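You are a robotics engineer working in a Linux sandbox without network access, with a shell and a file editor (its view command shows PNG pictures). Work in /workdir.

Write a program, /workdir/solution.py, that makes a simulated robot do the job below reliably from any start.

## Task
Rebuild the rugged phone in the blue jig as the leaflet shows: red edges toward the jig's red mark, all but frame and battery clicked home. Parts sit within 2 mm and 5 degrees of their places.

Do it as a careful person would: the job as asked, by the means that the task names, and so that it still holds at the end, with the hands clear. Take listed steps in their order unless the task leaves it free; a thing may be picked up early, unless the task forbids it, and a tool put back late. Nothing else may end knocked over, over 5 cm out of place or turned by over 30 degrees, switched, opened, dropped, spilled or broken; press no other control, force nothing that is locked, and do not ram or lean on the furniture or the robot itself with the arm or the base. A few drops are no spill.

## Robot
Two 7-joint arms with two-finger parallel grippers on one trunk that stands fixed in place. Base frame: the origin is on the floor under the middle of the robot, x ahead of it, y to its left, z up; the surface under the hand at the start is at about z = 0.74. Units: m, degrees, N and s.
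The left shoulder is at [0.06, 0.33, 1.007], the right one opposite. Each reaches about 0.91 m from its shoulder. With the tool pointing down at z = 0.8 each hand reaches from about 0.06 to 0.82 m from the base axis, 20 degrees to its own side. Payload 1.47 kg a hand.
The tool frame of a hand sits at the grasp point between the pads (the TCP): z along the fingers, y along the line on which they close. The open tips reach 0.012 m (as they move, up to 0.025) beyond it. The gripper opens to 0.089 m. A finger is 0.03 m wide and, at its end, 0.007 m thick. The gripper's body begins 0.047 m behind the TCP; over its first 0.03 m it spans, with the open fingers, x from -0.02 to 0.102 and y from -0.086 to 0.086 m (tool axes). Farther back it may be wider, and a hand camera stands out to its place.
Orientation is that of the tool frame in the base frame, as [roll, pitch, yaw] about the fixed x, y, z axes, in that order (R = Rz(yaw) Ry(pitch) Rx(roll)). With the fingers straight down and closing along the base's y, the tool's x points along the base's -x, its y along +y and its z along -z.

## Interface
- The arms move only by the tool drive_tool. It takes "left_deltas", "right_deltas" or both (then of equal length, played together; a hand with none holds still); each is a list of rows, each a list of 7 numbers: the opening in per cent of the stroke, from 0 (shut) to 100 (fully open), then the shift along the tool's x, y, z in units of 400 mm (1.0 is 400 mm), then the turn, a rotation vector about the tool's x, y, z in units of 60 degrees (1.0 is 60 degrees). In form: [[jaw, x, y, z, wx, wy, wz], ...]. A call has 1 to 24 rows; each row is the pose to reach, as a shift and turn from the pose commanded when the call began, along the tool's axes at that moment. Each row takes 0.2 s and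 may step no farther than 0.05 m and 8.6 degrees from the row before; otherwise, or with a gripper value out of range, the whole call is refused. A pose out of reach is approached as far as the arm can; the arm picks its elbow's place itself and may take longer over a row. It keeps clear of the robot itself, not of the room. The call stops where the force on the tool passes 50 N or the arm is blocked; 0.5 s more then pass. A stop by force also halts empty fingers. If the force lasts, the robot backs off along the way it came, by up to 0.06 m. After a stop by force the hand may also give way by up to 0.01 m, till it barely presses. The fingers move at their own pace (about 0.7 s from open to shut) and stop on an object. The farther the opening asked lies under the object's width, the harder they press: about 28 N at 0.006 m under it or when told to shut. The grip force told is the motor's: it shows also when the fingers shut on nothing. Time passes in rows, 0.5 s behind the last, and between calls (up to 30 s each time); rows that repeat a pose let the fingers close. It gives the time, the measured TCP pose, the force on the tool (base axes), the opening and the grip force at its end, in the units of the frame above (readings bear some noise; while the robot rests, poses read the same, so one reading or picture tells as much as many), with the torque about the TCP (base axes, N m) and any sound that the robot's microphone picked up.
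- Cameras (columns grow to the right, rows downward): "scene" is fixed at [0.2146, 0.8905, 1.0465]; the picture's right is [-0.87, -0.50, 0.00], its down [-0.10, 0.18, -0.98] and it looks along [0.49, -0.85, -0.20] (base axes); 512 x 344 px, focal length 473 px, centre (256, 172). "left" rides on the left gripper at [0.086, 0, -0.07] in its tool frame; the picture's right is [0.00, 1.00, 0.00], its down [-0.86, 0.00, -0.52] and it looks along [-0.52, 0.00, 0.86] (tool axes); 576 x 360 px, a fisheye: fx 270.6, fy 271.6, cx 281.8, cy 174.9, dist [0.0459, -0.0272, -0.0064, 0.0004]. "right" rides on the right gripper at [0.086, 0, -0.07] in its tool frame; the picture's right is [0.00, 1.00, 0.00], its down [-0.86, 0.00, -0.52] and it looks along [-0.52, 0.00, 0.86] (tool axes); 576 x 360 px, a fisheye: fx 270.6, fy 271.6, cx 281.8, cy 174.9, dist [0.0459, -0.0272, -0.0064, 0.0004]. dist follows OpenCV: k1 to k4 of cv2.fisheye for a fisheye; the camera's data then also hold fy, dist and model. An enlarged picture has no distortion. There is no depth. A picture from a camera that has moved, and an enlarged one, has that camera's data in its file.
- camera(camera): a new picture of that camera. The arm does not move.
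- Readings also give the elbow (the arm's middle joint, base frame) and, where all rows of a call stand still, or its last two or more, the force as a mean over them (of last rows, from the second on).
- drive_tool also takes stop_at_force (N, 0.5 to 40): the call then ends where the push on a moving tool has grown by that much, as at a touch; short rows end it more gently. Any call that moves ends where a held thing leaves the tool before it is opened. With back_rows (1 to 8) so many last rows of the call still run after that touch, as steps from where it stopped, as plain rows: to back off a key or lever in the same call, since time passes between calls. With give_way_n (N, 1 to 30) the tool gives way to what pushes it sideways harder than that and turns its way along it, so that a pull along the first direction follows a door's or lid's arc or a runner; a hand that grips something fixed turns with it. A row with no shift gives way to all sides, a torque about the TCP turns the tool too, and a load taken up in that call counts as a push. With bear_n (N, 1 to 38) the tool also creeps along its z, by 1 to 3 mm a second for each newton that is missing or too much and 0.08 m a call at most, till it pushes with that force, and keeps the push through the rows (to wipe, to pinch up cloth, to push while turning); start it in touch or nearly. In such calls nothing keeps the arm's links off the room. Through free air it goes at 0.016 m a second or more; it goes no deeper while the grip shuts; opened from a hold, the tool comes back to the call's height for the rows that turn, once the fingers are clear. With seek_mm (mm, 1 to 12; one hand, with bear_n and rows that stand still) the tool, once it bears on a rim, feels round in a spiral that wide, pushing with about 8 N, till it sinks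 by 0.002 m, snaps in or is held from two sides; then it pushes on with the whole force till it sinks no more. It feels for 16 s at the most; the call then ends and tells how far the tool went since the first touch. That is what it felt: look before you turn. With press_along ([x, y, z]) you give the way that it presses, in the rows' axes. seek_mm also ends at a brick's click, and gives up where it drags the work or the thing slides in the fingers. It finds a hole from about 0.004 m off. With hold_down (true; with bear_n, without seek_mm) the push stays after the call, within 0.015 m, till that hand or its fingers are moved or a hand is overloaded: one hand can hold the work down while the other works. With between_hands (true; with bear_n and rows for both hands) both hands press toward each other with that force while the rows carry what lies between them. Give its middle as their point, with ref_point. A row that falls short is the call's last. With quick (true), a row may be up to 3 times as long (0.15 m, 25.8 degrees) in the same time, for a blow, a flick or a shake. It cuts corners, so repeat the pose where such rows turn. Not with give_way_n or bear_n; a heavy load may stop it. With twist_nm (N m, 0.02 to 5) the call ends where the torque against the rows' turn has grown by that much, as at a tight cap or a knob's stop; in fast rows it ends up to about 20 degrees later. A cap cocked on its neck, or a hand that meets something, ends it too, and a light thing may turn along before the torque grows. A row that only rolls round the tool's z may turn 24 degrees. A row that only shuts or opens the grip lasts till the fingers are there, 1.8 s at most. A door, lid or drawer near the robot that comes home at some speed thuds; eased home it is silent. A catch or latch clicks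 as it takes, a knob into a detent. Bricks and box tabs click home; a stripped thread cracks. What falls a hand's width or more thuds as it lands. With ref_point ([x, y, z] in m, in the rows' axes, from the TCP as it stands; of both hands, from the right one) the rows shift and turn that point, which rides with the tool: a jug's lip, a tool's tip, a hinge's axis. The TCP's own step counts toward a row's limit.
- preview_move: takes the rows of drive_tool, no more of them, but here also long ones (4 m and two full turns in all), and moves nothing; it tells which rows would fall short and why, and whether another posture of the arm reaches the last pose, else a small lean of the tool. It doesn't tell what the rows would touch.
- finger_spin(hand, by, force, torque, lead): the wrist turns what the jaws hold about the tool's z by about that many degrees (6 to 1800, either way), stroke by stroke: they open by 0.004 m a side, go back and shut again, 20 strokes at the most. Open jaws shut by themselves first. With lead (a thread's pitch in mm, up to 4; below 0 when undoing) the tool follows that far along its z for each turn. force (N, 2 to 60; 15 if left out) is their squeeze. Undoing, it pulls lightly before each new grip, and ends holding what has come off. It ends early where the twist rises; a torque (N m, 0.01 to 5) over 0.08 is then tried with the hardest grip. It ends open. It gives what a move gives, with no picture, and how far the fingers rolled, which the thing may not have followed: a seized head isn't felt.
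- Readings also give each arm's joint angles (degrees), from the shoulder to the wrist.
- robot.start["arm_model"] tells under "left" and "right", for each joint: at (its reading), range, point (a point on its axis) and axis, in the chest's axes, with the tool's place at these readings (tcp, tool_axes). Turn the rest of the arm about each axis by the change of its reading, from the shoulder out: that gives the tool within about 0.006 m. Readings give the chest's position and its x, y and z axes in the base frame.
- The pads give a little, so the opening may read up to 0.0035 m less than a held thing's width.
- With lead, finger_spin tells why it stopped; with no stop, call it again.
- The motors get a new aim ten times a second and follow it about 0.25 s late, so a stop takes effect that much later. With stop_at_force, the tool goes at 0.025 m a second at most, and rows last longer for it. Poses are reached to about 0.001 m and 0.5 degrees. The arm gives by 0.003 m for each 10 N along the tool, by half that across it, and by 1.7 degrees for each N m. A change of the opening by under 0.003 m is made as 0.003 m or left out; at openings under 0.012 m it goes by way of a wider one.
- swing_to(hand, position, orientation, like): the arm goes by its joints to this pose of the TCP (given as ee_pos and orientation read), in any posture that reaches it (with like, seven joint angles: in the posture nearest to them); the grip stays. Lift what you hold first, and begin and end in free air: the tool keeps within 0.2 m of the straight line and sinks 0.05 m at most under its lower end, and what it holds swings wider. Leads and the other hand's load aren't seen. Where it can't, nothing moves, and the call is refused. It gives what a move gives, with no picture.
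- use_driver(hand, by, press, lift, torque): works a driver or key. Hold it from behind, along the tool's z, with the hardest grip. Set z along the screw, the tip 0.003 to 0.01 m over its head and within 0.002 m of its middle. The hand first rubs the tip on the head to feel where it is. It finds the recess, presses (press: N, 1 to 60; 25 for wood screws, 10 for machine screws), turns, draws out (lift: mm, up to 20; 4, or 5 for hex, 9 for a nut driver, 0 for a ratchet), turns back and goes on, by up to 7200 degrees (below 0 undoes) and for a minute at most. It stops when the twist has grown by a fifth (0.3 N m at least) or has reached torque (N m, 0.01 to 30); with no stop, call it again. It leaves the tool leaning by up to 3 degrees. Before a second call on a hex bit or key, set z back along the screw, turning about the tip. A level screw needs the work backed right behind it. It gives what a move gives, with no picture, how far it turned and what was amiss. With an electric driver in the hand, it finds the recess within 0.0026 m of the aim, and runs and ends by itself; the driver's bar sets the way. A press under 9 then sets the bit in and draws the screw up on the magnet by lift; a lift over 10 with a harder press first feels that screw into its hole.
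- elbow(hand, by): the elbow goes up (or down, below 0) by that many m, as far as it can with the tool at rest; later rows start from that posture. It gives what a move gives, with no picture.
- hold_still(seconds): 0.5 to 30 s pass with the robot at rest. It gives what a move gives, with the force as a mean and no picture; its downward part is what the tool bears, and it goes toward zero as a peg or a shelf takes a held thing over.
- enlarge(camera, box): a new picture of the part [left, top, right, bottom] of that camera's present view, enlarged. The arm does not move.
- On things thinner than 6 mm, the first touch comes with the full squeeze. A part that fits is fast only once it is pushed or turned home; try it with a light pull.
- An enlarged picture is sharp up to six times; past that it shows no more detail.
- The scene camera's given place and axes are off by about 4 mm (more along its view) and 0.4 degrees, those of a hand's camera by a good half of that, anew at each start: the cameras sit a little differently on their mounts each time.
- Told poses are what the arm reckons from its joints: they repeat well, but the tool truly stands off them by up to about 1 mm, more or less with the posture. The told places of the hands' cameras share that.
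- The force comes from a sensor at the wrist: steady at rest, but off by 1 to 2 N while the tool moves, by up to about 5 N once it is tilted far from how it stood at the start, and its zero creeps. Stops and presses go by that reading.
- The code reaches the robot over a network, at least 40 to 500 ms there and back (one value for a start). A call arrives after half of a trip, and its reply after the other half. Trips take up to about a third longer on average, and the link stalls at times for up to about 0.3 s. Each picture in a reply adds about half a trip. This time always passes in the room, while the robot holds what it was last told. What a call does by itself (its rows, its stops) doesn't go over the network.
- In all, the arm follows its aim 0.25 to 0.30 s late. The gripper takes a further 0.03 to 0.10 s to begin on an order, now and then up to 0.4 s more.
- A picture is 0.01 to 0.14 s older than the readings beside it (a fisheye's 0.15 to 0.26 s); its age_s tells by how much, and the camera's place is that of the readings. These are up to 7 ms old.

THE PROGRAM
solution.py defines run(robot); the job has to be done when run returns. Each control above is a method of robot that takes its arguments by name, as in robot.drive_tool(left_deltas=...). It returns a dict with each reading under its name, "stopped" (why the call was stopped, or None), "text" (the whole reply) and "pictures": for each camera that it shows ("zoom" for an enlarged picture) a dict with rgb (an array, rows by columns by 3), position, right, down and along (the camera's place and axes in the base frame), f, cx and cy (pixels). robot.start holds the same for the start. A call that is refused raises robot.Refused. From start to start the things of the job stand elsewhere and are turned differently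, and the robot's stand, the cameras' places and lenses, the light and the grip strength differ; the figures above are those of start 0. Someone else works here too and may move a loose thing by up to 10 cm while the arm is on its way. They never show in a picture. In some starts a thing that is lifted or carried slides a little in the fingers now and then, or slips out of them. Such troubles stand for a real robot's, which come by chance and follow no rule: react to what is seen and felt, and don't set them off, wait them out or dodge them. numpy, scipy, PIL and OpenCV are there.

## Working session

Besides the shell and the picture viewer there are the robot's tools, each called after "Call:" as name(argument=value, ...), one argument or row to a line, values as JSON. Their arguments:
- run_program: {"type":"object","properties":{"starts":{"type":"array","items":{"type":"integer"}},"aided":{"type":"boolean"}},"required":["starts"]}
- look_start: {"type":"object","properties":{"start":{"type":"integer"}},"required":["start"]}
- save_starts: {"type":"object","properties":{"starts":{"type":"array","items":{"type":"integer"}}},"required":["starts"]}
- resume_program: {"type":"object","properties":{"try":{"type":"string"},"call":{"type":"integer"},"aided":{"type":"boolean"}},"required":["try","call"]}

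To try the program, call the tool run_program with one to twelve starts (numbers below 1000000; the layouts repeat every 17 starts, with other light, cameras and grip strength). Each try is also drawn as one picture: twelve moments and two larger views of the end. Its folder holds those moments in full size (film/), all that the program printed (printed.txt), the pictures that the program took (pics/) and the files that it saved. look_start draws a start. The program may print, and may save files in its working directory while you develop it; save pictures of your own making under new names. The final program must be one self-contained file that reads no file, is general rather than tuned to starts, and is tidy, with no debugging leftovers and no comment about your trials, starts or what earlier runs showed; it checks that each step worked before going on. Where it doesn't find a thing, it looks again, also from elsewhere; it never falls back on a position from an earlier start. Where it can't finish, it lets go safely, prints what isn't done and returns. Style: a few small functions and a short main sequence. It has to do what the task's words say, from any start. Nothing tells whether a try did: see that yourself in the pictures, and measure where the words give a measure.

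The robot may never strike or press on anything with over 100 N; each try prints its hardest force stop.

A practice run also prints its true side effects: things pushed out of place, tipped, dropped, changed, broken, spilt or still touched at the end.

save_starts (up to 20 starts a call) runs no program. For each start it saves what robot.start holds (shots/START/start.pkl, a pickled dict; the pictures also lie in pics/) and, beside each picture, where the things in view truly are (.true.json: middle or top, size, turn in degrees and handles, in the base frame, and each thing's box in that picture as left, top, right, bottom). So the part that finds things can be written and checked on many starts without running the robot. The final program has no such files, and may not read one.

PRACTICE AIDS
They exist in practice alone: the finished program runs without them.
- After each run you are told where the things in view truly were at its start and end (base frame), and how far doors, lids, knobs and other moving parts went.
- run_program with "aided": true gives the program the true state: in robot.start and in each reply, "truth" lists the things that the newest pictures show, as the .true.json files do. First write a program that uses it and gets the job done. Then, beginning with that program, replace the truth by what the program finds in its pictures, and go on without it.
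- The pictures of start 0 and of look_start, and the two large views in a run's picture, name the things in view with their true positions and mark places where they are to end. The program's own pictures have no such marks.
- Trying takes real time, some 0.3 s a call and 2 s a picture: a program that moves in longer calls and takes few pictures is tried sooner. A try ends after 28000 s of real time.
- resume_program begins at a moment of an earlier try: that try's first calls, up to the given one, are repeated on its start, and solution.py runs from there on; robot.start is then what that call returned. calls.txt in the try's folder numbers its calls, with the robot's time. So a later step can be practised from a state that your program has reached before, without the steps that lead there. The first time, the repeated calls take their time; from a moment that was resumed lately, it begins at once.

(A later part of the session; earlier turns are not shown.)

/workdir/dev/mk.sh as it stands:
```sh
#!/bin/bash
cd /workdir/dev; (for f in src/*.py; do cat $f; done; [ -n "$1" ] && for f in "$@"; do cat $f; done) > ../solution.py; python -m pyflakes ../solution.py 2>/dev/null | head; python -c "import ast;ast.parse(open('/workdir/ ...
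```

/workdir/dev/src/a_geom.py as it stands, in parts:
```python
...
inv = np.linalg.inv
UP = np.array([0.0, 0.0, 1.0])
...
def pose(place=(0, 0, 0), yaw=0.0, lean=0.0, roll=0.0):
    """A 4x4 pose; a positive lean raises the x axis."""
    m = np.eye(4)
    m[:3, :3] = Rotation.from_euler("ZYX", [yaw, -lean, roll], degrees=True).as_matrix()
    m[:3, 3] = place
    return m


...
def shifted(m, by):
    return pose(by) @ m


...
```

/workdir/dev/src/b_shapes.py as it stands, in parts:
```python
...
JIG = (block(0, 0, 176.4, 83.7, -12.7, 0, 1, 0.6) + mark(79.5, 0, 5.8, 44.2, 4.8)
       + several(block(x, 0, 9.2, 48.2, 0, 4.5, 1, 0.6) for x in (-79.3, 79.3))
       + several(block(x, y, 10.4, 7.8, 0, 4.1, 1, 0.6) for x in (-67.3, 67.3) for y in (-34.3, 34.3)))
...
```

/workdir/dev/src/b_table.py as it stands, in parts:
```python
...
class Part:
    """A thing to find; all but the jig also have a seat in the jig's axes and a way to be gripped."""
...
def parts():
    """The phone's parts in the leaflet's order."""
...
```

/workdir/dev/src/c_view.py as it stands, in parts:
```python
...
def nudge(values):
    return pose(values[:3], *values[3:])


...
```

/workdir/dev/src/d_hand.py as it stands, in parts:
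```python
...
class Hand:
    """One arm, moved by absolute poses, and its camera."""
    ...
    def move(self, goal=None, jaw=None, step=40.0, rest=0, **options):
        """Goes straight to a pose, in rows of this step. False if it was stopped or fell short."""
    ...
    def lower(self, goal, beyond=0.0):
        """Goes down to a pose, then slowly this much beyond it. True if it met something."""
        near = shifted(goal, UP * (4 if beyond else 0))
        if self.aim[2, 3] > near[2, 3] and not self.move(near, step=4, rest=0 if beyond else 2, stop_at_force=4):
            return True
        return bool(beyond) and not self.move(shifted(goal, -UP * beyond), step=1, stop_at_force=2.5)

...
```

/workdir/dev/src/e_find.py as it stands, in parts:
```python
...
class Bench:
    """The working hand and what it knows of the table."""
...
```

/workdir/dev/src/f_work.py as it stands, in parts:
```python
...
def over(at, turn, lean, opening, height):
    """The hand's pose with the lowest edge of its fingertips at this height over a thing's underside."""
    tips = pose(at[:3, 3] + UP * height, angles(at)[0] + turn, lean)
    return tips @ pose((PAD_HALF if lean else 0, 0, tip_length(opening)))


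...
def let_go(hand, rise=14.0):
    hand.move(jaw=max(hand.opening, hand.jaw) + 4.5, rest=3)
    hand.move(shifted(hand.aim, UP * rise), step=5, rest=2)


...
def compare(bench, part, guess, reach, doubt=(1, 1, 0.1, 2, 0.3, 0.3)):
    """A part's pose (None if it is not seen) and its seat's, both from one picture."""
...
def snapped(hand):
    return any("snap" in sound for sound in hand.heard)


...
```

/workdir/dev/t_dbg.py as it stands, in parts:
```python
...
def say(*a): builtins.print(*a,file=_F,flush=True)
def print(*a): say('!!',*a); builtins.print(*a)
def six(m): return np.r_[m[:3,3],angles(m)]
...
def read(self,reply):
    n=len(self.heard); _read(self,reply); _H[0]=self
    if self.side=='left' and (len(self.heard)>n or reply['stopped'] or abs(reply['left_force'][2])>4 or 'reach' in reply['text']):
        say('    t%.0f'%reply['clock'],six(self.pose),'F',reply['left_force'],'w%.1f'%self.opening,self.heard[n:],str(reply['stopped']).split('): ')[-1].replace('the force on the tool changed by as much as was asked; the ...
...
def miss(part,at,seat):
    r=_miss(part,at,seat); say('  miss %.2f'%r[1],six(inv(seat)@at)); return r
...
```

```bash
cd /workdir; wc runs/025_start14/dbg.txt; grep -n "!!\|^==" runs/025_start14/dbg.txt; sed -n 1,75p runs/025_start14/dbg.txt | cut -c1-170; nproc; free -g
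```

```text
  606  7556 42906 runs/025_start14/dbg.txt
8:== install screen frame t88 J [  7.  27.   6. 100.  -4.  53. -76.]
18:!! screen frame: it is not in the fingers
45:== install logic board t188 J [ 32.  35. -23. 101.  18.  48.  91.]
76:== install charging board t262 J [ 27.  33. -21. 103.  15.  47.  88.]
118:== install wide camera t389 J [ 30.  36. -14.  97.  11.  48. 100.]
152:== install earpiece t480 J [ 21.  30. -17. 105.  12.  46.  88.]
180:!! earpiece: it did not go home
207:!! earpiece: it did not go home
242:== install main camera t732 J [ 52.  41. -53. 106.  42.  54.  70.]
273:== install large shield t804 J [ 153.  -40. -140.   99.  -30.   52.  116.]
303:== install small shield t877 J [ 153.  -41. -137.   99.  -33.   53.  120.]
334:== install vibration motor t954 J [ 150.  -37. -136.  106.  -32.   50.  121.]
375:== install loudspeaker t1084 J [ 62.  47. -55.  99.  46.  58.  80.]
403:== install thick battery t1149 J [ 161.  -46. -134.   93.  -37.   57.  129.]
414:!! thick battery: the hand was stopped on its way
451:== install back shell t1292 J [ 61.  53. -62.  98.  54.  63.  72.]
487:== install lens cover t1395 J [ 59.  50. -60.  99.  50.  62.  73.]
526:== install finger sensor t1507 J [ 56.  53. -65.  99.  54.  64.  65.]
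566:== install card hatch t1624 J [ 61.  55. -68.  99.  57.  66.  66.]
  rec all 0.66 [624. 210. 751. -90.] | 0.27 [624. 146. 751. -90.] | 0.13 [624. 272. 751. -90.] | 0.08 [806. 560. 751.  -0.]
  rec #16 0.81 [625. 211. 751.  90.]
 feel_height jig t60 J [  9.   1.   4. 124. -16.  26.  25.]
    t70 [625.2 211.1 777.1  90.1  -0.    0.1] F [0.1, -0.3, 0.5] w0.0 [] touch
  z 753.00
  fit [625.61 208.61 753.    89.85   0.    -0.  ] 0.88 [ 0.54  0.67 -2.6   0.    0.11  0.1 ]

== install screen frame t88 J [  7.  27.   6. 100.  -4.  53. -76.]
  rec all 0.70 [736. 200. 740. -91.] | 0.31 [734. 154. 740. -91.] | 0.30 [868. 552. 740. -90.] | 0.29 [708.  30. 740.   2.]
  rec #21 0.76 [735. 200. 740. -90.]
 pick screen frame t95 J [ 16.   2.  -2. 123. -17.  26.  27.] 0.0
 feel_height screen frame t95 J [ 16.   2.  -2. 123. -17.  26.  27.]
    t105 [735.5 199.8 771.2 -90.4   0.2  -0.1] F [-0.1, -0.3, 0.6] w0.0 [] touch
  z 740.80
  #22 measure [735.43 200.53 740.86 -91.35   0.02   0.  ] d [-0.54  0.62  0.06 -0.94] 0.86 0.94
  held [ -0.15   0.   -22.44   0.    -0.     0.  ] w59.9
 place screen frame t117 J [  6.  58.   9.  62.  -8.  61. -77.]
!! screen frame: it is not in the fingers
  rec #23 0.74 [626. 209. 752.  91.]
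 pick screen frame t133 J [ 36.   1. -22. 124. -16.  26.  26.] 0.0
 feel_height screen frame t133 J [ 36.   1. -22. 124. -16.  26.  26.]
    t143 [626.5 208.6 782.9  90.4   0.2   0. ] F [0.2, -0.3, 0.5] w0.0 [] touch
  z 752.50
  #24 measure [625.41 208.98 752.57  89.71  -0.    -0.  ] d [ 0.44  0.78  0.07 -0.81] 0.90 1.00
  held [  0.4    0.   -22.83   0.    -0.     0.  ] w59.9
 place screen frame t155 J [ 32.  36. -23. 101.  18.  47.  90.]
  #25 measure [625.8  209.02 765.36  89.82   0.01  -0.05] d [-0.06  0.3  -0.02  0.02] 0.82 0.95
  #25 measure [625.56 208.71 753.05  89.9    0.01  -0.01] d [0.1  0.05 0.05 0.04] 0.75 0.85
  miss 0.49 [ 0.31 -0.23 12.31 -0.08  0.01 -0.04]
  #26 measure [625.87 208.93 757.03  89.81   0.15  -0.04] d [-0.26  0.13  0.06 -0.09] 0.82 0.98
  #26 measure [625.57 208.54 753.07  89.87   0.01  -0.  ] d [-0.07  0.04  0.07  0.02] 0.73 0.79
  miss 0.56 [ 0.38 -0.3   3.96 -0.06  0.14 -0.04]
    t170 [626.  208.3 778.3  89.8   0.2   0.1] F [0.1, -0.3, -0.9] w59.9 [] touch
 press screen frame t174 J [ 32.  35. -23. 101.  18.  47.  91.]
  #27 measure [625.83 208.24 753.02  89.86  -0.1   -0.06] d [-0.3  -0.26 -0.05 -0.01] 0.88 0.98
  #27 measure [625.51 208.47 753.08  89.88   0.01  -0.01] d [-0.15  0.1   0.09  0.03] 0.79 0.81
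  miss 0.41 [-0.22 -0.31 -0.06 -0.02 -0.11 -0.05]
    t182 [625.9 208.5 783.1  89.9   0.2   0.1] F [0.2, -0.4, 0.2] w0.0 [] touch
    t184 [626.  208.6 783.1  89.9   0.2   0.1] F [0.2, -0.4, 0.0] w0.0 [] touch
  HOME
  #28 measure [625.97 208.28 752.96  89.86  -0.09  -0.02] d [-0.33 -0.35 -0.04  0.01] 0.90 0.95
  #28 measure [625.53 208.55 753.08  89.88   0.01  -0.01] d [-0.06  0.08  0.08  0.03] 0.79 0.86
  miss 0.53 [-0.27 -0.44 -0.12 -0.02 -0.1  -0.02]

== install logic board t188 J [ 32.  35. -23. 101.  18.  48.  91.]
  rec all 0.54 [630.  19. 751.  90.] | 0.19 [606.  20. 751.  86.] | 0.17 [649.  20. 751.  94.] | 0.13 [ 607.  292.  751. -180.]
  rec #29 0.65 [630.  18. 751.  89.]
 pick logic board t196 J [ 47.  16. -16. 104. -20.  36.  47.] 0.0
 feel_height logic board t196 J [ 47.  16. -16. 104. -20.  36.  47.]
    t206 [629.5  17.5 780.9  89.3   0.3   0. ] F [0.0, -0.4, 0.1] w0.0 [] touch
  z 752.10
  #30 measure [629.94  18.54 752.47  89.86  -0.16  -0.04] d [ 0.64 -0.33  0.37  0.53] 0.72 0.96
  held [ -0.18   0.   -22.33   0.    -0.     0.  ] w50.0
 place logic board t218 J [ 41.  48. -17.  78.  15.  56. 110.]
  #31 measure [626.06 252.5  771.98  89.87  -0.29  -0.16] d [-0.06  0.13  0.21 -0.03] 0.68 0.85
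  #31 measure [625.84 208.19 753.03  90.06   0.01  -0.01] d [-0.42 -0.23  0.03  0.21] 0.77 0.78
  miss 0.49 [ 0.31 -0.27 12.04 -0.19 -0.3  -0.15]
  #32 measure [625.31 252.21 764.26  89.89  -0.26  -0.15] d [-0.05  0.29  0.19 -0.01] 0.69 0.89
  #32 measure [625.83 208.2  753.06  90.06   0.01  -0.01] d [-0.41 -0.22  0.06  0.21] 0.75 0.74
  miss 0.54 [ 0.01  0.47  4.29 -0.18 -0.27 -0.14]
    t234 [626.5 252.2 783.1  89.9   0.1   0. ] F [0.2, -0.2, 0.2] w50.0 [] touch
 press logic board t238 J [ 27.  33. -21. 103.  16.  47.  88.]
  #33 measure [626.24 252.81 761.15  89.86   0.17  -0.16] d [ 0.61 -0.46 -0.02 -0.2 ] 0.76 0.88
  #33 measure [625.69 208.57 753.02  90.05   0.01   0.  ] d [-0.05 -0.08  0.02  0.2 ] 0.81 0.75
  miss 0.72 [ 0.25 -0.59  1.22 -0.19  0.16 -0.16]
    t246 [626.2 252.6 789.2  89.9   0.1   0. ] F [0.2, -0.2, 0.4] w0.0 [] touch
    t248 [626.4 252.6 789.2  89.9   0.1   0. ] F [0.3, -0.2, 0.6] w0.0 [] touch
    t250 [626.4 252.6 789.2  89.9   0.1   0. ] F [0.2, -0.4, 0.7] w0.0 [] touch
    t254 [626.5 252.5 789.2  90.    0.1  -0. ] F [-0.7, -0.3, 2.6] w0.0 [] touch
    t258 [626.  252.7 787.9  89.9   0.1   0. ] F [-1.3, -0.1, 3.4] w0.0 ['heard: snap'] touch
  HOME
  #34 measure [625.98 252.64 759.81  89.85   0.17  -0.22] d [ 0.03 -0.25 -0.09 -0.  ] 0.78 0.86
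  #34 measure [625.72 208.35 753.01  90.06   0.02  -0.  ] d [-0.26 -0.11  0.02  0.2 ] 0.83 0.79
  miss 0.50 [ 0.29 -0.29 -0.12 -0.2   0.16 -0.22]

2
               total        used        free      shared  buff/cache   available
Mem:               3           0           3           0           0           3
Swap:              0           0           0
```

```bash
cd /workdir; sed -n 152,241p runs/025_start14/dbg.txt | cut -c1-150; sed -n 403,450p runs/025_start14/dbg.txt | cut -c1-170; sed -n 24,40p runs/025_start14/calls.txt | cut -c1-220; ls runs/025_start14 
```

```text
== install earpiece t480 J [ 21.  30. -17. 105.  12.  46.  88.]
  rec all 0.71 [660. 405. 751.  90.] | 0.25 [681. -61. 751.   0.] | 0.24 [901. 438. 751.  18.] | 0.21 [657. 507. 751.  45.]
  rec #50 0.86 [660. 405. 751.  92.]
 pick earpiece t488 J [ 11.  -1. -19. 127.  12.  23. -18.] -90
 feel_height earpiece t488 J [ 11.  -1. -19. 127.  12.  23. -18.]
    t496 [661.4 404.9 781.9   2.2   0.6  -0.4] F [0.2, 0.0, 0.0] w0.0 [] touch
  z 752.20
  #51 measure [660.12 405.21 752.19  90.41   0.    -0.01] d [ 0.02  0.08 -0.01 -1.56] 0.75 0.88
  held [ -0.76   0.   -26.4   90.    -0.     0.  ] w12.8
 place earpiece t507 J [  5.  38. -15.  94.  13.  48. -15.]
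  #52 measure [608.8  265.08 775.88  89.98  -0.3   -0.72] d [-0.58  0.31 -0.01 -0.02] 0.77 0.82
  #52 measure [626.18 209.21 752.99  89.83  -0.02  -0.03] d [ 0.6  -0.57 -0.   -0.02] 0.63 0.83
  miss 1.32 [-1.19  0.53 12.36  0.15 -0.28 -0.69]
  #53 measure [609.78 265.67 768.09  90.04  -0.27  -0.62] d [-0.59  0.28 -0.    0.04] 0.75 0.79
  #53 measure [626.33 209.2  753.01  89.92  -0.01  -0.01] d [ 0.59 -0.72  0.01  0.07] 0.62 0.79
  miss 0.68 [-0.56 -0.37  4.54  0.11 -0.26 -0.62]
    t523 [610.  266.7 790.2  -0.    0.7  -0.3] F [-0.8, -0.3, 0.3] w12.8 [] touch
 press earpiece t527 J [ 18.  28. -13. 108.   9.  44.  -0.]
  #54 measure [610.15 266.26 764.76  89.83  -0.    -0.04] d [ 0.04 -0.74  0.01 -0.09] 0.77 0.73
  #54 measure [626.37 209.11 753.    89.86  -0.01  -0.01] d [ 0.5  -0.76 -0.    0.01] 0.60 0.83
  miss 0.66 [ 0.11 -0.64  1.24 -0.03  0.01 -0.03]
    t537 [609.6 266.5 793.7  90.   -0.3  -0.6] F [-0.1, -0.3, 0.6] w0.0 [] touch
    t539 [609.7 266.5 793.6  90.   -0.3  -0.6] F [-0.4, -0.3, 0.9] w0.0 [] touch
    t542 [609.8 266.5 793.6  90.   -0.3  -0.6] F [-0.6, -0.2, 1.3] w0.0 [] touch
    t545 [609.9 266.5 793.5  90.   -0.3  -0.6] F [-1.0, 0.0, 2.8] w0.0 [] touch
    t549 [609.9 266.5 793.4  90.   -0.3  -0.6] F [-1.5, 0.1, 3.3] w0.0 [] touch
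    t554 [610.  266.5 793.4  90.   -0.3  -0.6] F [-1.7, 0.2, 3.8] w0.0 [] touch
    t558 [610.1 266.5 793.3  90.1  -0.5  -0.5] F [-3.6, -0.4, 5.6] w0.0 [] the force on the tool passed its limit at 52 N (the readings are from 
!! earpiece: it did not go home
  rec #55 0.59 [609. 266. 765.  92.]
 pick earpiece t568 J [ 39.  -7. -32. 132. -18.  23.  22.] -90
 feel_height earpiece t568 J [ 39.  -7. -32. 132. -18.  23.  22.]
    t576 [610.  265.3 793.8   2.2   0.6  -0.4] F [0.1, 0.0, 0.4] w0.0 [] touch
  z 764.10
  #56 measure [609.53 266.1  764.11  89.8   -0.01   0.  ] d [ 0.23 -0.12  0.01 -2.01] 0.79 0.85
  held [ -0.65   0.   -26.88  90.    -0.     0.  ] w12.8
 place earpiece t586 J [ 31.  30. -27. 108.  19.  45.  -6.]
  #57 measure [609.   265.28 775.31  89.98  -0.4   -0.5 ] d [-0.44  0.13 -0.01 -0.02] 0.77 0.78
  #57 measure [626.43 209.07 752.95  89.87  -0.02  -0.03] d [ 0.46 -0.81 -0.05  0.01] 0.65 0.83
  miss 1.02 [-0.84  0.55 11.84  0.11 -0.38 -0.47]
  #58 measure [609.55 266.   767.52  90.01  -0.39  -0.55] d [-0.42  0.28  0.01  0.01] 0.77 0.78
  #58 measure [626.34 209.05 753.    89.89  -0.    -0.01] d [ 0.44 -0.72  0.    0.04] 0.64 0.82
  miss 0.15 [-0.09 -0.11  3.97  0.11 -0.38 -0.54]
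    t601 [610.1 266.6 790.9   0.    0.6  -0.4] F [-0.2, -0.2, 0.1] w12.8 [] touch
 press earpiece t605 J [ 30.  30. -26. 108.  19.  45.  -6.]
  #59 measure [610.22 266.15 764.75  90.11   0.01  -0.05] d [ 0.07 -0.78  0.01  0.22] 0.80 0.76
  #59 measure [626.5  209.09 753.04  89.86   0.    -0.01] d [ 0.47 -0.89  0.04  0.  ] 0.61 0.81
  miss 0.61 [ 0.03 -0.58  1.16  0.25  0.01 -0.04]
    t615 [610.2 265.5 793.6  90.1  -0.6  -0.6] F [-0.2, 0.0, 0.5] w0.0 [] touch
    t617 [610.3 265.6 793.5  90.1  -0.6  -0.6] F [-0.4, -0.2, 1.0] w0.0 [] touch
    t620 [610.4 265.7 793.4  90.1  -0.6  -0.6] F [-0.9, -0.3, 1.9] w0.0 [] touch
    t623 [610.5 265.7 793.3  90.1  -0.6  -0.6] F [-1.3, -0.8, 2.8] w0.0 [] touch
    t627 [610.6 265.8 793.3  90.1  -0.6  -0.6] F [-1.7, -0.6, 3.9] w0.0 [] touch
    t632 [611.  266.  793.4  90.2  -0.9  -0.5] F [-3.1, -0.9, 4.4] w0.0 [] touch
    t636 [611.7 266.3 793.1  90.3  -1.   -0.3] F [-3.8, -1.0, 5.8] w0.0 [] the force on the tool passed its limit at 52 N (the readings are from 
!! earpiece: it did not go home
  rec #60 0.62 [609. 266. 765.  92.]
 pick earpiece t646 J [ 60. -10. -53. 132. -26.  24.  27.] -90
 feel_height earpiece t646 J [ 60. -10. -53. 132. -26.  24.  27.]
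    t653 [609.  265.6 793.7   2.1   0.3  -1.1] F [0.0, 0.1, 0.4] w0.0 [] touch
  z 764.00
  #61 measure [609.39 266.03 764.02  92.5   -0.    -0.  ] d [-0.43 -0.3   0.02  0.72] 0.78 0.81
  held [  0.07   0.   -26.97  90.    -0.     0.  ] w13.1
 place earpiece t664 J [ 43.  35. -41. 107.  32.  49. -12.]
  #62 measure [608.35 264.97 775.63  90.62  -0.99  -0.23] d [-0.41  0.47 -0.01  0.23] 0.75 0.70
  #62 measure [626.67 208.08 752.94  89.84  -0.02  -0.04] d [-0.53 -1.06 -0.06 -0.01] 0.63 0.81
  miss 1.57 [-0.17  1.47 12.17  0.78 -0.97 -0.19]
  #63 measure [609.38 265.33 767.53  89.83  -1.02  -0.2 ] d [-0.15  1.32  0.01  0.13] 0.77 0.74
  #63 measure [626.49 208.13 752.93  89.92  -0.01  -0.01] d [-0.49 -0.88 -0.07  0.06] 0.63 0.78
  miss 0.27 [ 0.18  0.18  4.07 -0.09 -1.01 -0.19]
    t679 [609.8 265.7 791.7  -0.3   0.2  -1.1] F [-1.4, 0.7, -0.5] w13.1 [] touch
    t683 [609.7 265.9 791.4  -0.3   0.2  -1.1] F [-1.1, 0.1, -0.5] w13.1 [] touch
    t688 [609.6 265.9 790.   -0.3   0.3  -1.1] F [-0.8, 0.3, 0.2] w13.1 [] touch
    t693 [610.  265.6 791.6  -0.3   0.2  -1.1] F [-1.6, 0.2, -0.5] w13.1 [] touch
 press earpiece t697 J [ 41.  34. -39. 107.  30.  49. -14.]
  #64 measure [610.01 264.99 764.67  88.75  -0.02  -0.07] d [-0.16 -0.44  0.   -1.16] 0.76 0.82
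  #64 measure [626.39 208.18 752.99  89.86  -0.    -0.02] d [-0.43 -0.78 -0.01  0.  ] 0.61 0.81
  miss 0.66 [-0.23 -0.48  1.14 -1.1  -0.02 -0.05]
    t707 [609.5 265.3 793.5  90.3  -1.   -0.5] F [0.0, 0.2, 0.2] w0.0 [] touch
    t709 [609.6 265.4 793.4  90.3  -1.   -0.4] F [-0.3, 0.1, 0.7] w0.0 [] touch
    t712 [609.7 265.5 793.3  90.3  -1.   -0.4] F [-0.2, 0.1, 1.4] w0.0 [] touch
    t715 [609.7 265.4 793.2  90.3  -1.1  -0.4] F [-1.3, 0.2, 3.5] w0.0 [] touch
    t719 [609.8 265.5 793.2  90.6  -1.1  -0.5] F [-1.3, 0.6, 3.7] w0.0 [] touch
    t723 [609.8 265.3 793.1  90.5  -1.1  -0.5] F [-1.3, 0.5, 4.5] w0.0 [] touch
    t728 [609.6 265.7 792.2  90.8  -1.1  -0.3] F [-3.2, -0.1, 4.9] w0.0 ['heard: snap'] the force on the tool passed its limit at 52 N (the readings a
  HOME
  #65 measure [609.01 266.   763.54  89.64   0.12  -0.  ] d [ 0.34 -0.25 -0.01 -0.21] 0.91 0.78
  #65 measure [625.86 208.62 752.9   89.83   0.    -0.04] d [ 0.01 -0.25 -0.1  -0.03] 0.66 0.88
  miss 0.35 [ 0.33  0.02  0.1  -0.18  0.11  0.04]

== install thick battery t1149 J [ 161.  -46. -134.   93.  -37.   57.  129.]
  rec all 0.84 [806.  19. 751.  90.] | 0.65 [733. 251. 751.  90.] | 0.63 [732. 155. 751. -90.] | 0.53 [ 605.  351.  751. -180.]
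  rec #101 0.81 [805.  18. 751.  89.]
 stage thick battery t1157 J [ 158.  -31. -112.  101.  -62.   53.   71.]
 pick thick battery t1161 J [ 82. -37. -58. 140. -64.  47.  64.] -90 32
 feel_height thick battery t1161 J [ 82. -37. -58. 140. -64.  47.  64.]
    t1170 [806.4  17.2 789.1   1.   32.5  -1.4] F [0.9, 0.3, 0.9] w0.0 [] touch
  z 751.55
  #103 measure [804.48  18.26 751.49  89.92   0.    -0.02] d [ 0.37  0.56 -0.07  0.6 ] 0.81 0.73
  held [-16.88   0.   -23.28  90.    -0.    32.  ] w56.0
    t1183 [806.1  19.  818.4   1.6  32.5  -1.5] F [0.6, 0.4, 0.0] w49.1 [] the held thing left the tool; the commanded pose is now the measured o
!! thick battery: the hand was stopped on its way
  rec #104 0.78 [808.  29. 745.  90.]
 stage thick battery t1190 J [ 73.  20. -45. 106.  -4.  32.  38.]
 pick thick battery t1193 J [ 70. -29. -50. 141. -55.  38.  58.] -90 32
 feel_height thick battery t1193 J [ 70. -29. -50. 141. -55.  38.  58.]
    t1202 [809.   27.9 789.5   1.7  33.   -1.6] F [1.1, 0.3, 0.9] w0.0 [] touch
  z 751.95
  #106 measure [804.19  29.08 752.    90.4   -0.     0.01] d [0.29 3.42 0.05 0.35] 0.78 0.61
  held [-16.86   0.   -23.28  90.    -0.    32.  ] w56.0
    t1223 [484.1 180.9 769.5   1.8  32.6  -1.5] F [1.0, 0.0, 0.5] w56.0 [] touch
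  rec #107 0.89 [482. 180. 740.  89.]
 pick thick battery t1231 J [ 147.   39. -127.  146.   39.   33.   -5.] 0.0
 feel_height thick battery t1231 J [ 147.   39. -127.  146.   39.   33.   -5.]
    t1241 [483.2 179.  773.9  90.3  -1.1  -0.4] F [0.6, 0.3, 0.2] w0.0 [] touch
  z 740.80
  #108 measure [482.79 180.21 740.87  89.76  -0.04   0.01] d [ 0.01 -0.37  0.07  0.45] 0.82 0.76
  held [  0.48   0.   -27.03   0.    -0.     0.  ] w50.0
 place thick battery t1252 J [ 90.  44. -72. 129.  59.  51.  69.]
  #109 measure [626.11 198.12 771.87  90.51  -0.86  -0.38] d [ 1.   -0.03  0.02 -0.2 ] 0.62 0.69
  #109 measure [625.99 209.28 752.81  89.79  -0.02  -0.  ] d [ 0.67 -0.38 -0.19 -0.06] 0.64 0.85
  miss 0.58 [-0.17 -0.16 12.36  0.71 -0.83 -0.38]
  #110 measure [626.19 198.   764.25  89.85  -0.69  -0.39] d [ 0.59  0.29 -0.01 -0.25] 0.65 0.70
  #110 measure [625.65 209.13 752.65  89.82   0.    -0.  ] d [ 0.52 -0.03 -0.35 -0.03] 0.62 0.83
  miss 0.61 [-0.13 -0.58  4.9   0.03 -0.69 -0.39]
    t1269 [625.9 197.1 786.1  90.   -1.2  -0.4] F [1.0, 0.1, 0.5] w50.0 [] touch
    t1274 [625.9 197.2 785.8  90.1  -1.2  -0.4] F [1.0, 0.0, 0.3] w50.0 [] touch
 press thick battery t1278 J [ 61.  54. -62.  98.  55.  63.  71.]
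  #111 measure [625.95 198.46 759.4   89.72   0.07   0.  ] d [ 0.33 -0.34  0.05 -0.1 ] 0.88 0.91
  #111 measure [625.81 208.98 752.55  89.79   0.06   0.02] d [ 0.37 -0.2  -0.45 -0.06] 0.63 0.80
  miss 0.55 [ 0.49 -0.18  0.16 -0.07  0.01 -0.01]
    t1286 [626.2 198.  791.9  90.5  -1.1  -0.4] F [0.8, -0.1, 0.6] w0.0 [] touch
    t1288 [626.2 198.  791.9  90.5  -1.1  -0.4] F [0.6, -0.1, 0.6] w0.0 [] touch
  HOME
  #112 measure [626.11 198.83 759.7   89.83   0.19  -0.01] d [ 1.21 -0.53  0.01 -0.03] 0.88 0.97
  #112 measure [625.75 209.05 752.58  89.79   0.06   0.03] d [ 0.43 -0.14 -0.42 -0.06] 0.65 0.79
  miss 0.90 [ 0.79 -0.39  0.43  0.04  0.14 -0.03]

24 38.3 s enlarge
25 41.0 s drive_tool
26 41.3 s enlarge
27 44.0 s drive_tool
28 44.3 s enlarge
29 46.1 s drive_tool
30 46.4 s enlarge
31 49.0 s drive_tool
32 49.4 s enlarge
33 52.0 s drive_tool
34 52.3 s enlarge
35 54.9 s drive_tool
36 55.2 s enlarge
37 60.1 s drive_tool
38 60.4 s enlarge
39 65.7 s drive_tool
40 68.6 s drive_tool
calls.txt
dbg.txt
film
film.png
log.pkl
pics
printed.txt
solution.py
```

```bash
cd /workdir; cat > dev/tab.py <<'E'
import sys,re
for f in sys.argv[1:]:
    print(f)
    L=open(f+'/dbg.txt').read().split('\n')
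    cur=None
    for i,l in enumerate(L):
        if l.startswith(' press'):
            name=l[7:].split(' t')[0]
            j=i+1; ms=[]; zs=[]; snap=''
            while j<len(L) and not L[j].startswith(('==','!!',' pick')):
                if L[j].startswith('  miss'): ms.append(L[j][7:])
                m=re.match(r'    t\d+ \[\s*(\S+)\s+(\S+)\s+(\S+)',L[j])
                if m: zs.append(float(m.group(3))); snap+='S' if 'snap' in L[j] else '.'
                j+=1
            k=i-1
            while not L[k].startswith('  miss'): k-=1
            def sh(m): 
                v=[float(x) for x in m.replace('[',' ').replace(']',' ').split()]; return '(%5.2f %5.2f z%5.2f r%5.2f)'%tuple(v[1:5])
            print('%-16s'%name[:16],'hover',sh(L[k][7:]),'rel',sh(ms[0]) if ms else '-', '%-8s'%snap,'z %.1f sink %.1f'%(zs[0],zs[0]-zs[-1]),'home',sh(ms[1]) if len(ms)>1 else '-')
E
python dev/tab.py runs/025_start4 runs/025_start14; grep -A3 "feel_height jig" runs/025_start*/dbg.txt; cat runs/025_start14/printed.txt
```

```text
runs/025_start4
screen frame     hover (-0.11 -0.07 z 3.66 r-0.32) rel ( 0.14 -0.22 z-0.04 r 0.18) ..       z 782.4 sink 0.0 home (-0.01 -0.25 z-0.15 r 0.18)
logic board      hover ( 0.11 -0.43 z 4.06 r-0.28) rel ( 0.48 -0.33 z 1.18 r 0.20) ...S     z 788.5 sink 1.1 home ( 0.49 -0.35 z-0.11 r-0.18)
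charging board   hover (-0.21 -0.10 z 4.03 r 0.03) rel ( 0.29 -0.33 z 1.29 r 0.22) ...S     z 788.6 sink 1.1 home (-0.38  0.04 z-0.07 r-0.05)
wide camera      hover (-0.29 -0.17 z 4.26 r-0.26) rel ( 0.01 -0.06 z 1.26 r-2.38) ..S      z 793.4 sink 1.2 home (-0.41 -0.05 z 0.01 r-2.34)
earpiece         hover ( 0.66 -0.05 z 3.87 r-0.23) rel (-0.21 -0.52 z 1.27 r 0.21) ....S    z 793.1 sink 1.3 home ( 0.17  0.02 z-0.06 r 0.10)
main camera      hover (-0.35  0.20 z 4.39 r-0.04) rel ( 0.04 -0.50 z 1.31 r-0.53) ..S      z 793.3 sink 1.3 home (-0.23  0.02 z 0.06 r-0.30)
large shield     hover (-0.17  0.17 z 3.53 r 0.08) rel ( 0.52  0.10 z 1.16 r-0.38) ...S     z 791.4 sink 1.2 home ( 0.47 -0.08 z 0.18 r-0.31)
small shield     hover ( 0.12 -0.23 z 3.98 r-0.12) rel ( 0.72  0.09 z 1.33 r 0.28) ..S      z 791.4 sink 1.2 home ( 0.25  0.02 z 0.01 r-0.34)
vibration motor  hover (-0.17 -0.19 z 3.69 r 0.07) rel ( 0.26 -0.17 z 1.18 r 0.00) .S       z 792.5 sink 1.0 home ( 0.03  0.04 z 0.03 r 0.00)
loudspeaker      hover ( 0.06 -0.09 z 4.19 r 0.36) rel (-0.10 -0.53 z 1.22 r-0.09) ...S     z 793.6 sink 1.2 home (-1.02 -0.09 z 0.05 r-0.38)
thick battery    hover ( 0.21 -0.38 z 4.21 r-0.08) rel ( 0.13 -0.18 z 0.08 r 0.05) ..       z 791.4 sink 0.0 home (-0.02 -0.63 z 0.02 r-0.12)
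back shell       hover ( 0.11  1.38 z 4.47 r-0.05) rel ( 0.49  0.15 z 1.05 r-0.04) ....S    z 796.7 sink 1.0 home ( 0.08 -0.49 z-0.14 r-0.01)
lens cover       hover (-0.19 -0.44 z 3.90 r-0.48) rel ( 0.01 -0.35 z 1.16 r-0.01) ....S    z 801.4 sink 1.2 home ( 0.03 -0.06 z 0.05 r 0.18)
finger sensor    hover (-0.30  0.09 z 4.21 r 0.08) rel ( 0.74 -0.04 z 1.22 r-0.10) .S       z 801.4 sink 0.8 home ( 0.39 -0.02 z 0.10 r-0.04)
card hatch       hover ( 0.35  0.17 z 4.50 r-0.01) rel ( 0.66 -0.44 z 1.33 r-0.31) ..S      z 801.1 sink 0.9 home ( 0.30 -0.01 z 0.08 r-0.16)
runs/025_start14
screen frame     hover ( 0.38 -0.30 z 3.96 r-0.06) rel (-0.22 -0.31 z-0.06 r-0.02) ..       z 783.1 sink 0.0 home (-0.27 -0.44 z-0.12 r-0.02)
logic board      hover ( 0.01  0.47 z 4.29 r-0.18) rel ( 0.25 -0.59 z 1.22 r-0.19) ....S    z 789.2 sink 1.3 home ( 0.29 -0.29 z-0.12 r-0.20)
charging board   hover (-0.80  0.23 z 4.32 r 0.36) rel ( 0.26  0.01 z 1.11 r 0.07) .....S   z 789.1 sink 1.3 home (-0.29 -0.06 z 0.02 r 0.05)
wide camera      hover ( 0.10  0.40 z 4.02 r-0.07) rel (-0.07 -0.03 z 1.13 r-1.96) .....S   z 793.8 sink 1.2 home (-0.38 -0.01 z 0.05 r-2.14)
earpiece         hover (-0.56 -0.37 z 4.54 r 0.11) rel ( 0.11 -0.64 z 1.24 r-0.03) .......  z 793.7 sink 0.4 home -
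earpiece         hover (-0.09 -0.11 z 3.97 r 0.11) rel ( 0.03 -0.58 z 1.16 r 0.25) .......  z 793.6 sink 0.5 home -
earpiece         hover ( 0.18  0.18 z 4.07 r-0.09) rel (-0.23 -0.48 z 1.14 r-1.10) ......S  z 793.5 sink 1.3 home ( 0.33  0.02 z 0.10 r-0.18)
main camera      hover (-0.38 -0.28 z 4.19 r-0.18) rel (-0.16 -0.42 z 1.20 r-0.48) ..S      z 793.9 sink 1.2 home (-0.06  0.03 z 0.23 r-0.22)
large shield     hover (-0.16 -0.14 z 3.51 r-0.05) rel ( 0.38 -0.05 z 1.25 r-0.18) .S       z 791.8 sink 1.0 home ( 0.29 -0.02 z 0.26 r-0.84)
small shield     hover (-0.33 -0.24 z 4.16 r-0.05) rel ( 0.49  0.48 z 1.17 r-0.21) ..S      z 792.0 sink 1.2 home ( 0.42 -0.03 z 0.16 r-0.23)
vibration motor  hover (-0.09 -0.63 z 4.42 r 1.10) rel ( 0.44  0.01 z 1.22 r 0.12) ..S      z 792.8 sink 1.0 home ( 0.03  0.04 z 0.04 r 0.07)
loudspeaker      hover ( 0.09 -0.91 z 4.32 r 0.18) rel (-0.17 -0.42 z 1.33 r-0.10) .S       z 794.1 sink 0.8 home (-0.36 -0.04 z-0.02 r-0.25)
thick battery    hover (-0.13 -0.58 z 4.90 r 0.03) rel ( 0.49 -0.18 z 0.16 r-0.07) ..       z 791.9 sink 0.0 home ( 0.79 -0.39 z 0.43 r 0.04)
back shell       hover (-0.24 -0.01 z 4.38 r-0.17) rel (-0.11 -0.44 z 0.94 r 0.12) ....S    z 797.3 sink 1.4 home ( 0.04 -0.39 z-0.28 r 0.04)
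lens cover       hover (-0.16 -0.60 z 4.07 r-0.40) rel ( 0.32 -0.34 z 1.22 r 0.21) ..S      z 801.5 sink 1.2 home ( 0.18 -0.10 z 0.23 r-0.02)
finger sensor    hover (-0.57 -0.35 z 3.94 r 1.07) rel ( 0.42 -0.01 z 1.22 r-0.15) .S       z 801.5 sink 1.0 home ( 0.45 -0.08 z 0.19 r 0.10)
card hatch       hover (-0.19 -0.45 z 4.19 r 0.29) rel ( 0.59 -0.55 z 1.37 r-0.72) ....S    z 801.8 sink 1.3 home ( 0.41 -0.18 z 0.16 r-1.54)
runs/025_start14/dbg.txt: feel_height jig t60 J [  9.   1.   4. 124. -16.  26.  25.]
runs/025_start14/dbg.txt-    t70 [625.2 211.1 777.1  90.1  -0.    0.1] F [0.1, -0.3, 0.5] w0.0 [] touch
runs/025_start14/dbg.txt-  z 753.00
runs/025_start14/dbg.txt-  fit [625.61 208.61 753.    89.85   0.    -0.  ] 0.88 [ 0.54  0.67 -2.6   0.    0.11  0.1 ]
--
runs/025_start4/dbg.txt: feel_height jig t62 J [-22. -14.  36. 138.   1.  24.  15.]
runs/025_start4/dbg.txt-    t73 [521.9 213.3 776.6  89.8   0.1   0.2] F [-0.2, 0.0, 0.3] w0.0 [] touch
runs/025_start4/dbg.txt-  z 752.50
runs/025_start4/dbg.txt-  fit [524.71 209.35 752.5   89.81  -0.02  -0.  ] 0.87 [-0.22 -0.54  1.57 -0.01 -0.04 -0.09]
screen frame: it is not in the fingers
earpiece: it did not go home
earpiece: it did not go home
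thick battery: the hand was stopped on its way
```

```bash
cd /workdir; sed -n 55,80p runs/025_start14/calls.txt | tr '\n' ';'; echo; cat dev/lib.py | head -60; cat dev/sd.py
```

```text
55 105.3 s drive_tool;56 106.4 s drive_tool;57 108.9 s drive_tool;58 109.2 s enlarge;59 111.3 s drive_tool;60 113.0 s drive_tool;61 115.2 s drive_tool;62 116.7 s drive_tool;63 118.2 s drive_tool;64 123.1 s drive_tool;65 125.5 s drive_tool;66 127.4 s drive_tool;67 129.3 s drive_tool;68 133.4 s drive_tool;69 133.8 s enlarge;70 138.7 s drive_tool;71 141.1 s drive_tool;72 143.3 s drive_tool;73 144.3 s drive_tool;74 146.8 s drive_tool;75 147.2 s enlarge;76 149.2 s drive_tool;77 151.1 s drive_tool;78 153.2 s drive_tool;79 154.6 s drive_tool;80 156.2 s drive_tool;
import glob,pickle
exec(''.join(open(f).read() for f in sorted(glob.glob('/workdir/dev/src/*.py'))))
from tk import mont,gam,grid
np.set_printoptions(suppress=True,precision=2,linewidth=200)
def mkview(d,mount=np.eye(4)):
    if 'camera' in d:
        c=d['camera']; p=dict(rgb=d['rgb'],f=d['f'],cx=d['centre'][0]+.5,cy=d['centre'][1]+.5,position=c[:3,3]/1000,right=c[:3,0],down=c[:3,1],along=c[:3,2]); v=View(p,d['hand'],d['opening'],mount)
    else:
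        H=np.eye(4)
        if 'tcp' in d: H[:3,:3]=d['R']; H[:3,3]=d['tcp']; H=H@FLIP
        else:
            A=np.array([d['right'],d['down'],d['along']]); H[:3,:3]=A.T@LENS_AXES; H[:3,3]=np.array(d['position'])*1000-H[:3,:3]@LENS
        v=View(d,H,d.get('w',88.7),mount)
    v.tag=d.get('tag'); return v
def loadlog(run,mount=np.eye(4)): return [mkview(d,mount) for d in pickle.load(open(glob.glob('/workdir/runs/%03d_*/log.pkl'%run)[0],'rb'))]
def six(m): return np.r_[m[:3,3],angles(m)]
def draw(v,items,scale=1.0,others=()):
    im=cv2.resize(gam(v.rgb),None,fx=scale,fy=scale,interpolation=cv2.INTER_CUBIC if scale>1 else cv2.INTER_AREA)
    for k,(s,m) in enumerate(items):
        e=s.edges[v.visible(s,m,[o for o in list(items)+list(others) if o[0] is not s])]
        for q in (v.pixels(apply(m,e[:,:3]))+.5)*scale-.5: cv2.circle(im,tuple(int(a*16) for a in q),12,[(0,255,0),(255,0,255),(0,255,255)][k%3],-1,cv2.LINE_AA,4)
    cv2.putText(im,str(v.tag),(4,14),0,0.45,(255,255,0),1)
    return im
import json
def loadrun(run,start,mount=np.eye(4)): return [mkview(d,mount) for d in pickle.load(open('/workdir/runs/%03d_start%d/log.pkl'%(run,start),'rb'))]
def truth(s):
    T={}
    for f in glob.glob(f'/workdir/shots/{s}/pics/*.true.json'):
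        for t in json.load(open(f))['things']: T[t['name']]=pose((t['centre'][0]*1000,t['centre'][1]*1000,t['foot_top_z'][0]*1000),t['yaw']+180)
    if 'finger sensor' not in T: T['finger sensor']=T['card hatch']@pose((52,0,0))
    if 'vibration motor' not in T: T['vibration motor']=T['lens cover']@pose((52,0,0))
    if 'earpiece' not in T: T['earpiece']=T['large shield']@pose((52,0,0))
    return T
def mosaic(views,x0,x1,y0,y1,res,z=755):
    X,Y=np.meshgrid(np.arange(x1,x0,-res),np.arange(y1,y0,-res),indexing='ij'); G=np.dstack([X,Y,0*X+z])
    out=np.zeros(G.shape,np.uint8); best=np.zeros(X.shape)
    for v in views:
        p=v.pixels(G).astype(np.float32); m=v.margin(p); im=cv2.remap(v.rgb,p[...,0],p[...,1],cv2.INTER_LINEAR)
        out[m>best]=im[m>best]; best=np.maximum(best,m)
    return out
def loaddbg(run,start='*'):
    out=[]
    for d in pickle.load(open(glob.glob('/workdir/runs/%03d_start%s/log.pkl'%(run,start))[0],'rb')):
        d['rgb']=cv2.imdecode(d['rgb'],1); v=mkview(d); v.fits=[(Shape(e,b),g,r) for e,b,g,r in d['fits']]; v.mount=d['mount']; out.append(v)
    return out
from lib import *
import sys
V=loaddbg(int(sys.argv[1]),sys.argv[2]); cols=int(sys.argv[3]); size=int(sys.argv[4])
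mont([draw(V[abs(int(i))],[(s,r) for s,g,r in V[int(i)].fits] if int(i)>0 else [],size/576) for i in sys.argv[5:]],cols)
```

```bash
cd /workdir; cat > solution.py <<'E'
import numpy as np, cv2
def run(robot):
    s=robot.start
    print(s['text'][:1500])
    r=robot.camera(camera='left')
    print([t for t in r.get('truth',[]) if 'frame' in t['name']])
    z=robot.enlarge(camera='left',box=[130,40,430,340])
    print(len(z.get('truth',[])), [t['name'] for t in z.get('truth',[])])
    cv2.imwrite('z.png',z['pictures']['zoom']['rgb'][...,::-1])
E
```

```text
(no output)
```

Call:
resume_program(
  try="runs/025_start14",
  call=65,
  aided=true,
)

```text
start 14: the program ran to its end; ended at 127 s after 2 calls; force stops 0; side effects: rug frame is still touched; picture: runs/026_start14/film.png
truly, at the start (base frame, m): screen frame middle [0.735, 0.202, 0.744], turned 89.0 degrees; thick battery middle [0.805, 0.02, 0.755], turned -90.0 degrees; logic board middle [0.63, 0.02, 0.753], turned -90.0 degrees; charging board middle [0.715, 0.02, 0.753], turned -90.0 degrees; main camera middle [0.603, 0.406, 0.754], turned -90.0 degrees; wide camera middle [0.604, 0.354, 0.754], turned -90.0 degrees; earpiece middle [0.659, 0.406, 0.754], turned -90.0 degrees; large shield middle [0.66, 0.354, 0.753], turned -90.0 degrees; small shield middle [0.715, 0.406, 0.753], turned -90.0 degrees; loudspeaker middle [0.716, 0.354, 0.754], turned -90.0 degrees; back shell middle [0.827, 0.19, 0.747], turned 95.0 degrees; lens cover middle [0.772, 0.355, 0.753], turned -90.0 degrees; card hatch middle [0.828, 0.355, 0.753], turned -90.0 degrees; screw pot middle [0.606, 0.497, 0.752], turned -90.0 degrees; pot lid middle [0.575, 0.55, 0.744], turned -90.0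 degrees; pot lid middle [0.636, 0.55, 0.744], turned -90.0 degrees
truly, at the end (base frame, m): screen frame middle [0.626, 0.209, 0.794], turned -90.0 degrees; thick battery middle [0.805, 0.02, 0.755], turned -90.0 degrees; logic board middle [0.63, 0.02, 0.753], turned -90.0 degrees; charging board middle [0.715, 0.02, 0.753], turned -90.0 degrees; main camera middle [0.603, 0.406, 0.754], turned -90.0 degrees; wide camera middle [0.604, 0.354, 0.754], turned -90.0 degrees; large shield middle [0.66, 0.354, 0.753], turned -90.0 degrees; small shield middle [0.715, 0.406, 0.753], turned -90.0 degrees; loudspeaker middle [0.716, 0.354, 0.754], turned -90.0 degrees; back shell middle [0.827, 0.19, 0.747], turned 95.0 degrees; lens cover middle [0.772, 0.355, 0.753], turned -90.0 degrees; card hatch middle [0.828, 0.355, 0.753], turned -90.0 degrees; long parts board middle [0.715, 0.38, 0.745], turned -90.0 degrees; narrow parts board middle [0.72, 0.02, 0.745], turned -90.0 degrees; screw pot middle [0.606, 0.497, 0.752], turned -90.0 degrees; screw pot middle [0.668, 0.497, 0.752], turned -90.0 degrees
clock: 125.5
left_ee_pos: [0.6251, 0.2087, 0.8176]
left_orientation: [-180.0, 0.0, 89.7]
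left_force: [0.3, -0.4, -0.6]
left_mean force: [0.13, -0.35, -0.53]
left_wrist_torque: [0.07, 0.04, 0.0]
left_grip_width: 0.0569
left_grasp_force: 16.4
left_joint angles: [32.6, 32.9, -23.9, 100.5, 16.7, 50.2, 91.0]
left_elbow: [0.2391, 0.2399, 1.227]
right_ee_pos: [0.3009, -0.2998, 1.0604]
right_orientation: [180.0, 0.0, 179.9]
right_force: [0.1, -0.1, 0.1]
right_mean force: [0.18, -0.07, -0.03]
right_wrist_torque: [0.02, 0.02, -0.01]
right_grip_width: 0.0887
right_grasp_force: 0.2
right_joint angles: [22.2, -48.0, -9.5, 139.5, -7.0, 88.1, -163.9]
right_elbow: [-0.1059, -0.4071, 1.241]
left joints allow a turn about the tool's z of: [310.0, -100.0]
chest position: [-0.0001, 0.0, 1.007]
chest axes: [[1.0, 0.0, 0.0], [0.0, 1.0, 0.0], [0.0, 0.0, 1.0]]
[{'name': 'screen frame', 'centre': [0.626, 0.209, 0.794], 'size': [0.148, 0.06, 0.008], 'yaw': -90.0, 'tilt': 2, 'foot_top_z': [0.788, 0.8]}]
16 ['screen frame', 'thick battery', 'logic board', 'charging board', 'main camera', 'wide camera', 'earpiece', 'large shield', 'small shield', 'loudspeaker', 'back shell', 'lens cover', 'card hatch', 'long parts board', 'narrow parts board', 'screw pot']
```

```bash
cd /workdir; awk '$2>505 && $2<540' runs/025_start14/calls.txt | tr '\n' ';'; cat > dev/t_exp.py <<'E'

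def run(robot):
    b=Bench.__new__(Bench); h=b.hand=Hand(robot,'left'); h.mount=nudge([0.54,0.67,-2.6,0.,0.11,0.1])
    P=parts(); b.jig=Part("jig", JIG, (176, 83, 0), (-8, -29, 26), 360, at=pose((625.61,208.61,753.),89.85)); b.built=JIG
    for p in P[:4]: b.built+=p.shape.at(p.seat)
    p=P[4]; h.jaw=6
    say(six(h.pose),h.opening)
    held=pose((-0.76,0,-26.4),90)
    seat=b.jig.at@pose(p.seat); home=seat@inv(held)
    h.move(shifted(home,UP*6),step=4,rest=2)
    h.lower(shifted(home,UP*1.5),beyond=4)
    z=h.pose[2,3]; held[2,3]=seat[2,3]+1.2-z; say('held z',held[2,3])
    for i in range(3):
        h.move(pose((*h.aim[:2,3],z+2),h.heading),rest=3)
        at,s=compare(b,p,h.pose@held,3,(1,1,.05,.4,.3,.3))
        m,_=miss(p,at,s@pose(OFF))
        h.move(m@pose((*h.pose[:2,3],z+2),h.heading),rest=3)
    h.lower(shifted(h.aim,-UP*1.5),beyond=4)
    at,s=compare(b,p,h.pose@held,3,(1,1,.05,.4,.3,.3)); miss(p,at,s)
    let_go(h); p.at=shifted(s,UP*1.2)
    h.move(jaw=40,rest=3)
    for yaw in (0,90):
        h.move(pose(h.aim[:3,3],yaw),rest=3)
        at,s=compare(b,p,p.at,3); miss(p,at,s)
    top=over(s,0,0,0,p.size[2])
    h.move(shifted(top,UP*12),jaw=0,rest=4)
    h.lower(shifted(top,UP*1.5),beyond=4)
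    for n in (8,14,20,26,32,38):
        h.read(robot.drive_tool(left_deltas=[[0,0,0,0,0,0,0]]*12,bear_n=n,hold_down=True))
        say(n,h.reply['left_force'],h.reply['left_wrist_torque'],h.reply['text'][:0])
        if snapped(h): break
    h.aim=h.pose
    h.move(shifted(top,UP*14),step=5,rest=1); h.move(jaw=40,rest=3)
    at,s=compare(b,p,shifted(s,UP*(0 if snapped(h) else 1.2)),3); miss(p,at,s)
    _F.close(); builtins.print('\n'.join(l for l in open('dbg.txt').read().split('\n') if 'measure' not in l))
OFF=(0,0,0)
E
dev/mk.sh t_dbg.py t_exp.py
```

```text
259 505.5 s drive_tool;260 507.0 s drive_tool;261 508.3 s drive_tool;262 510.5 s drive_tool;263 511.6 s drive_tool;264 513.9 s drive_tool;265 514.2 s enlarge;266 515.5 s drive_tool;267 517.4 s drive_tool;268 517.7 s enlarge;269 519.2 s drive_tool;270 520.3 s drive_tool;271 522.8 s drive_tool;272 524.9 s drive_tool;273 526.8 s drive_tool;274 528.6 s drive_tool;275 529.0 s enlarge;276 533.5 s drive_tool;277 534.8 s drive_tool;278 537.1 s drive_tool;279 539.3 s drive_tool;
```

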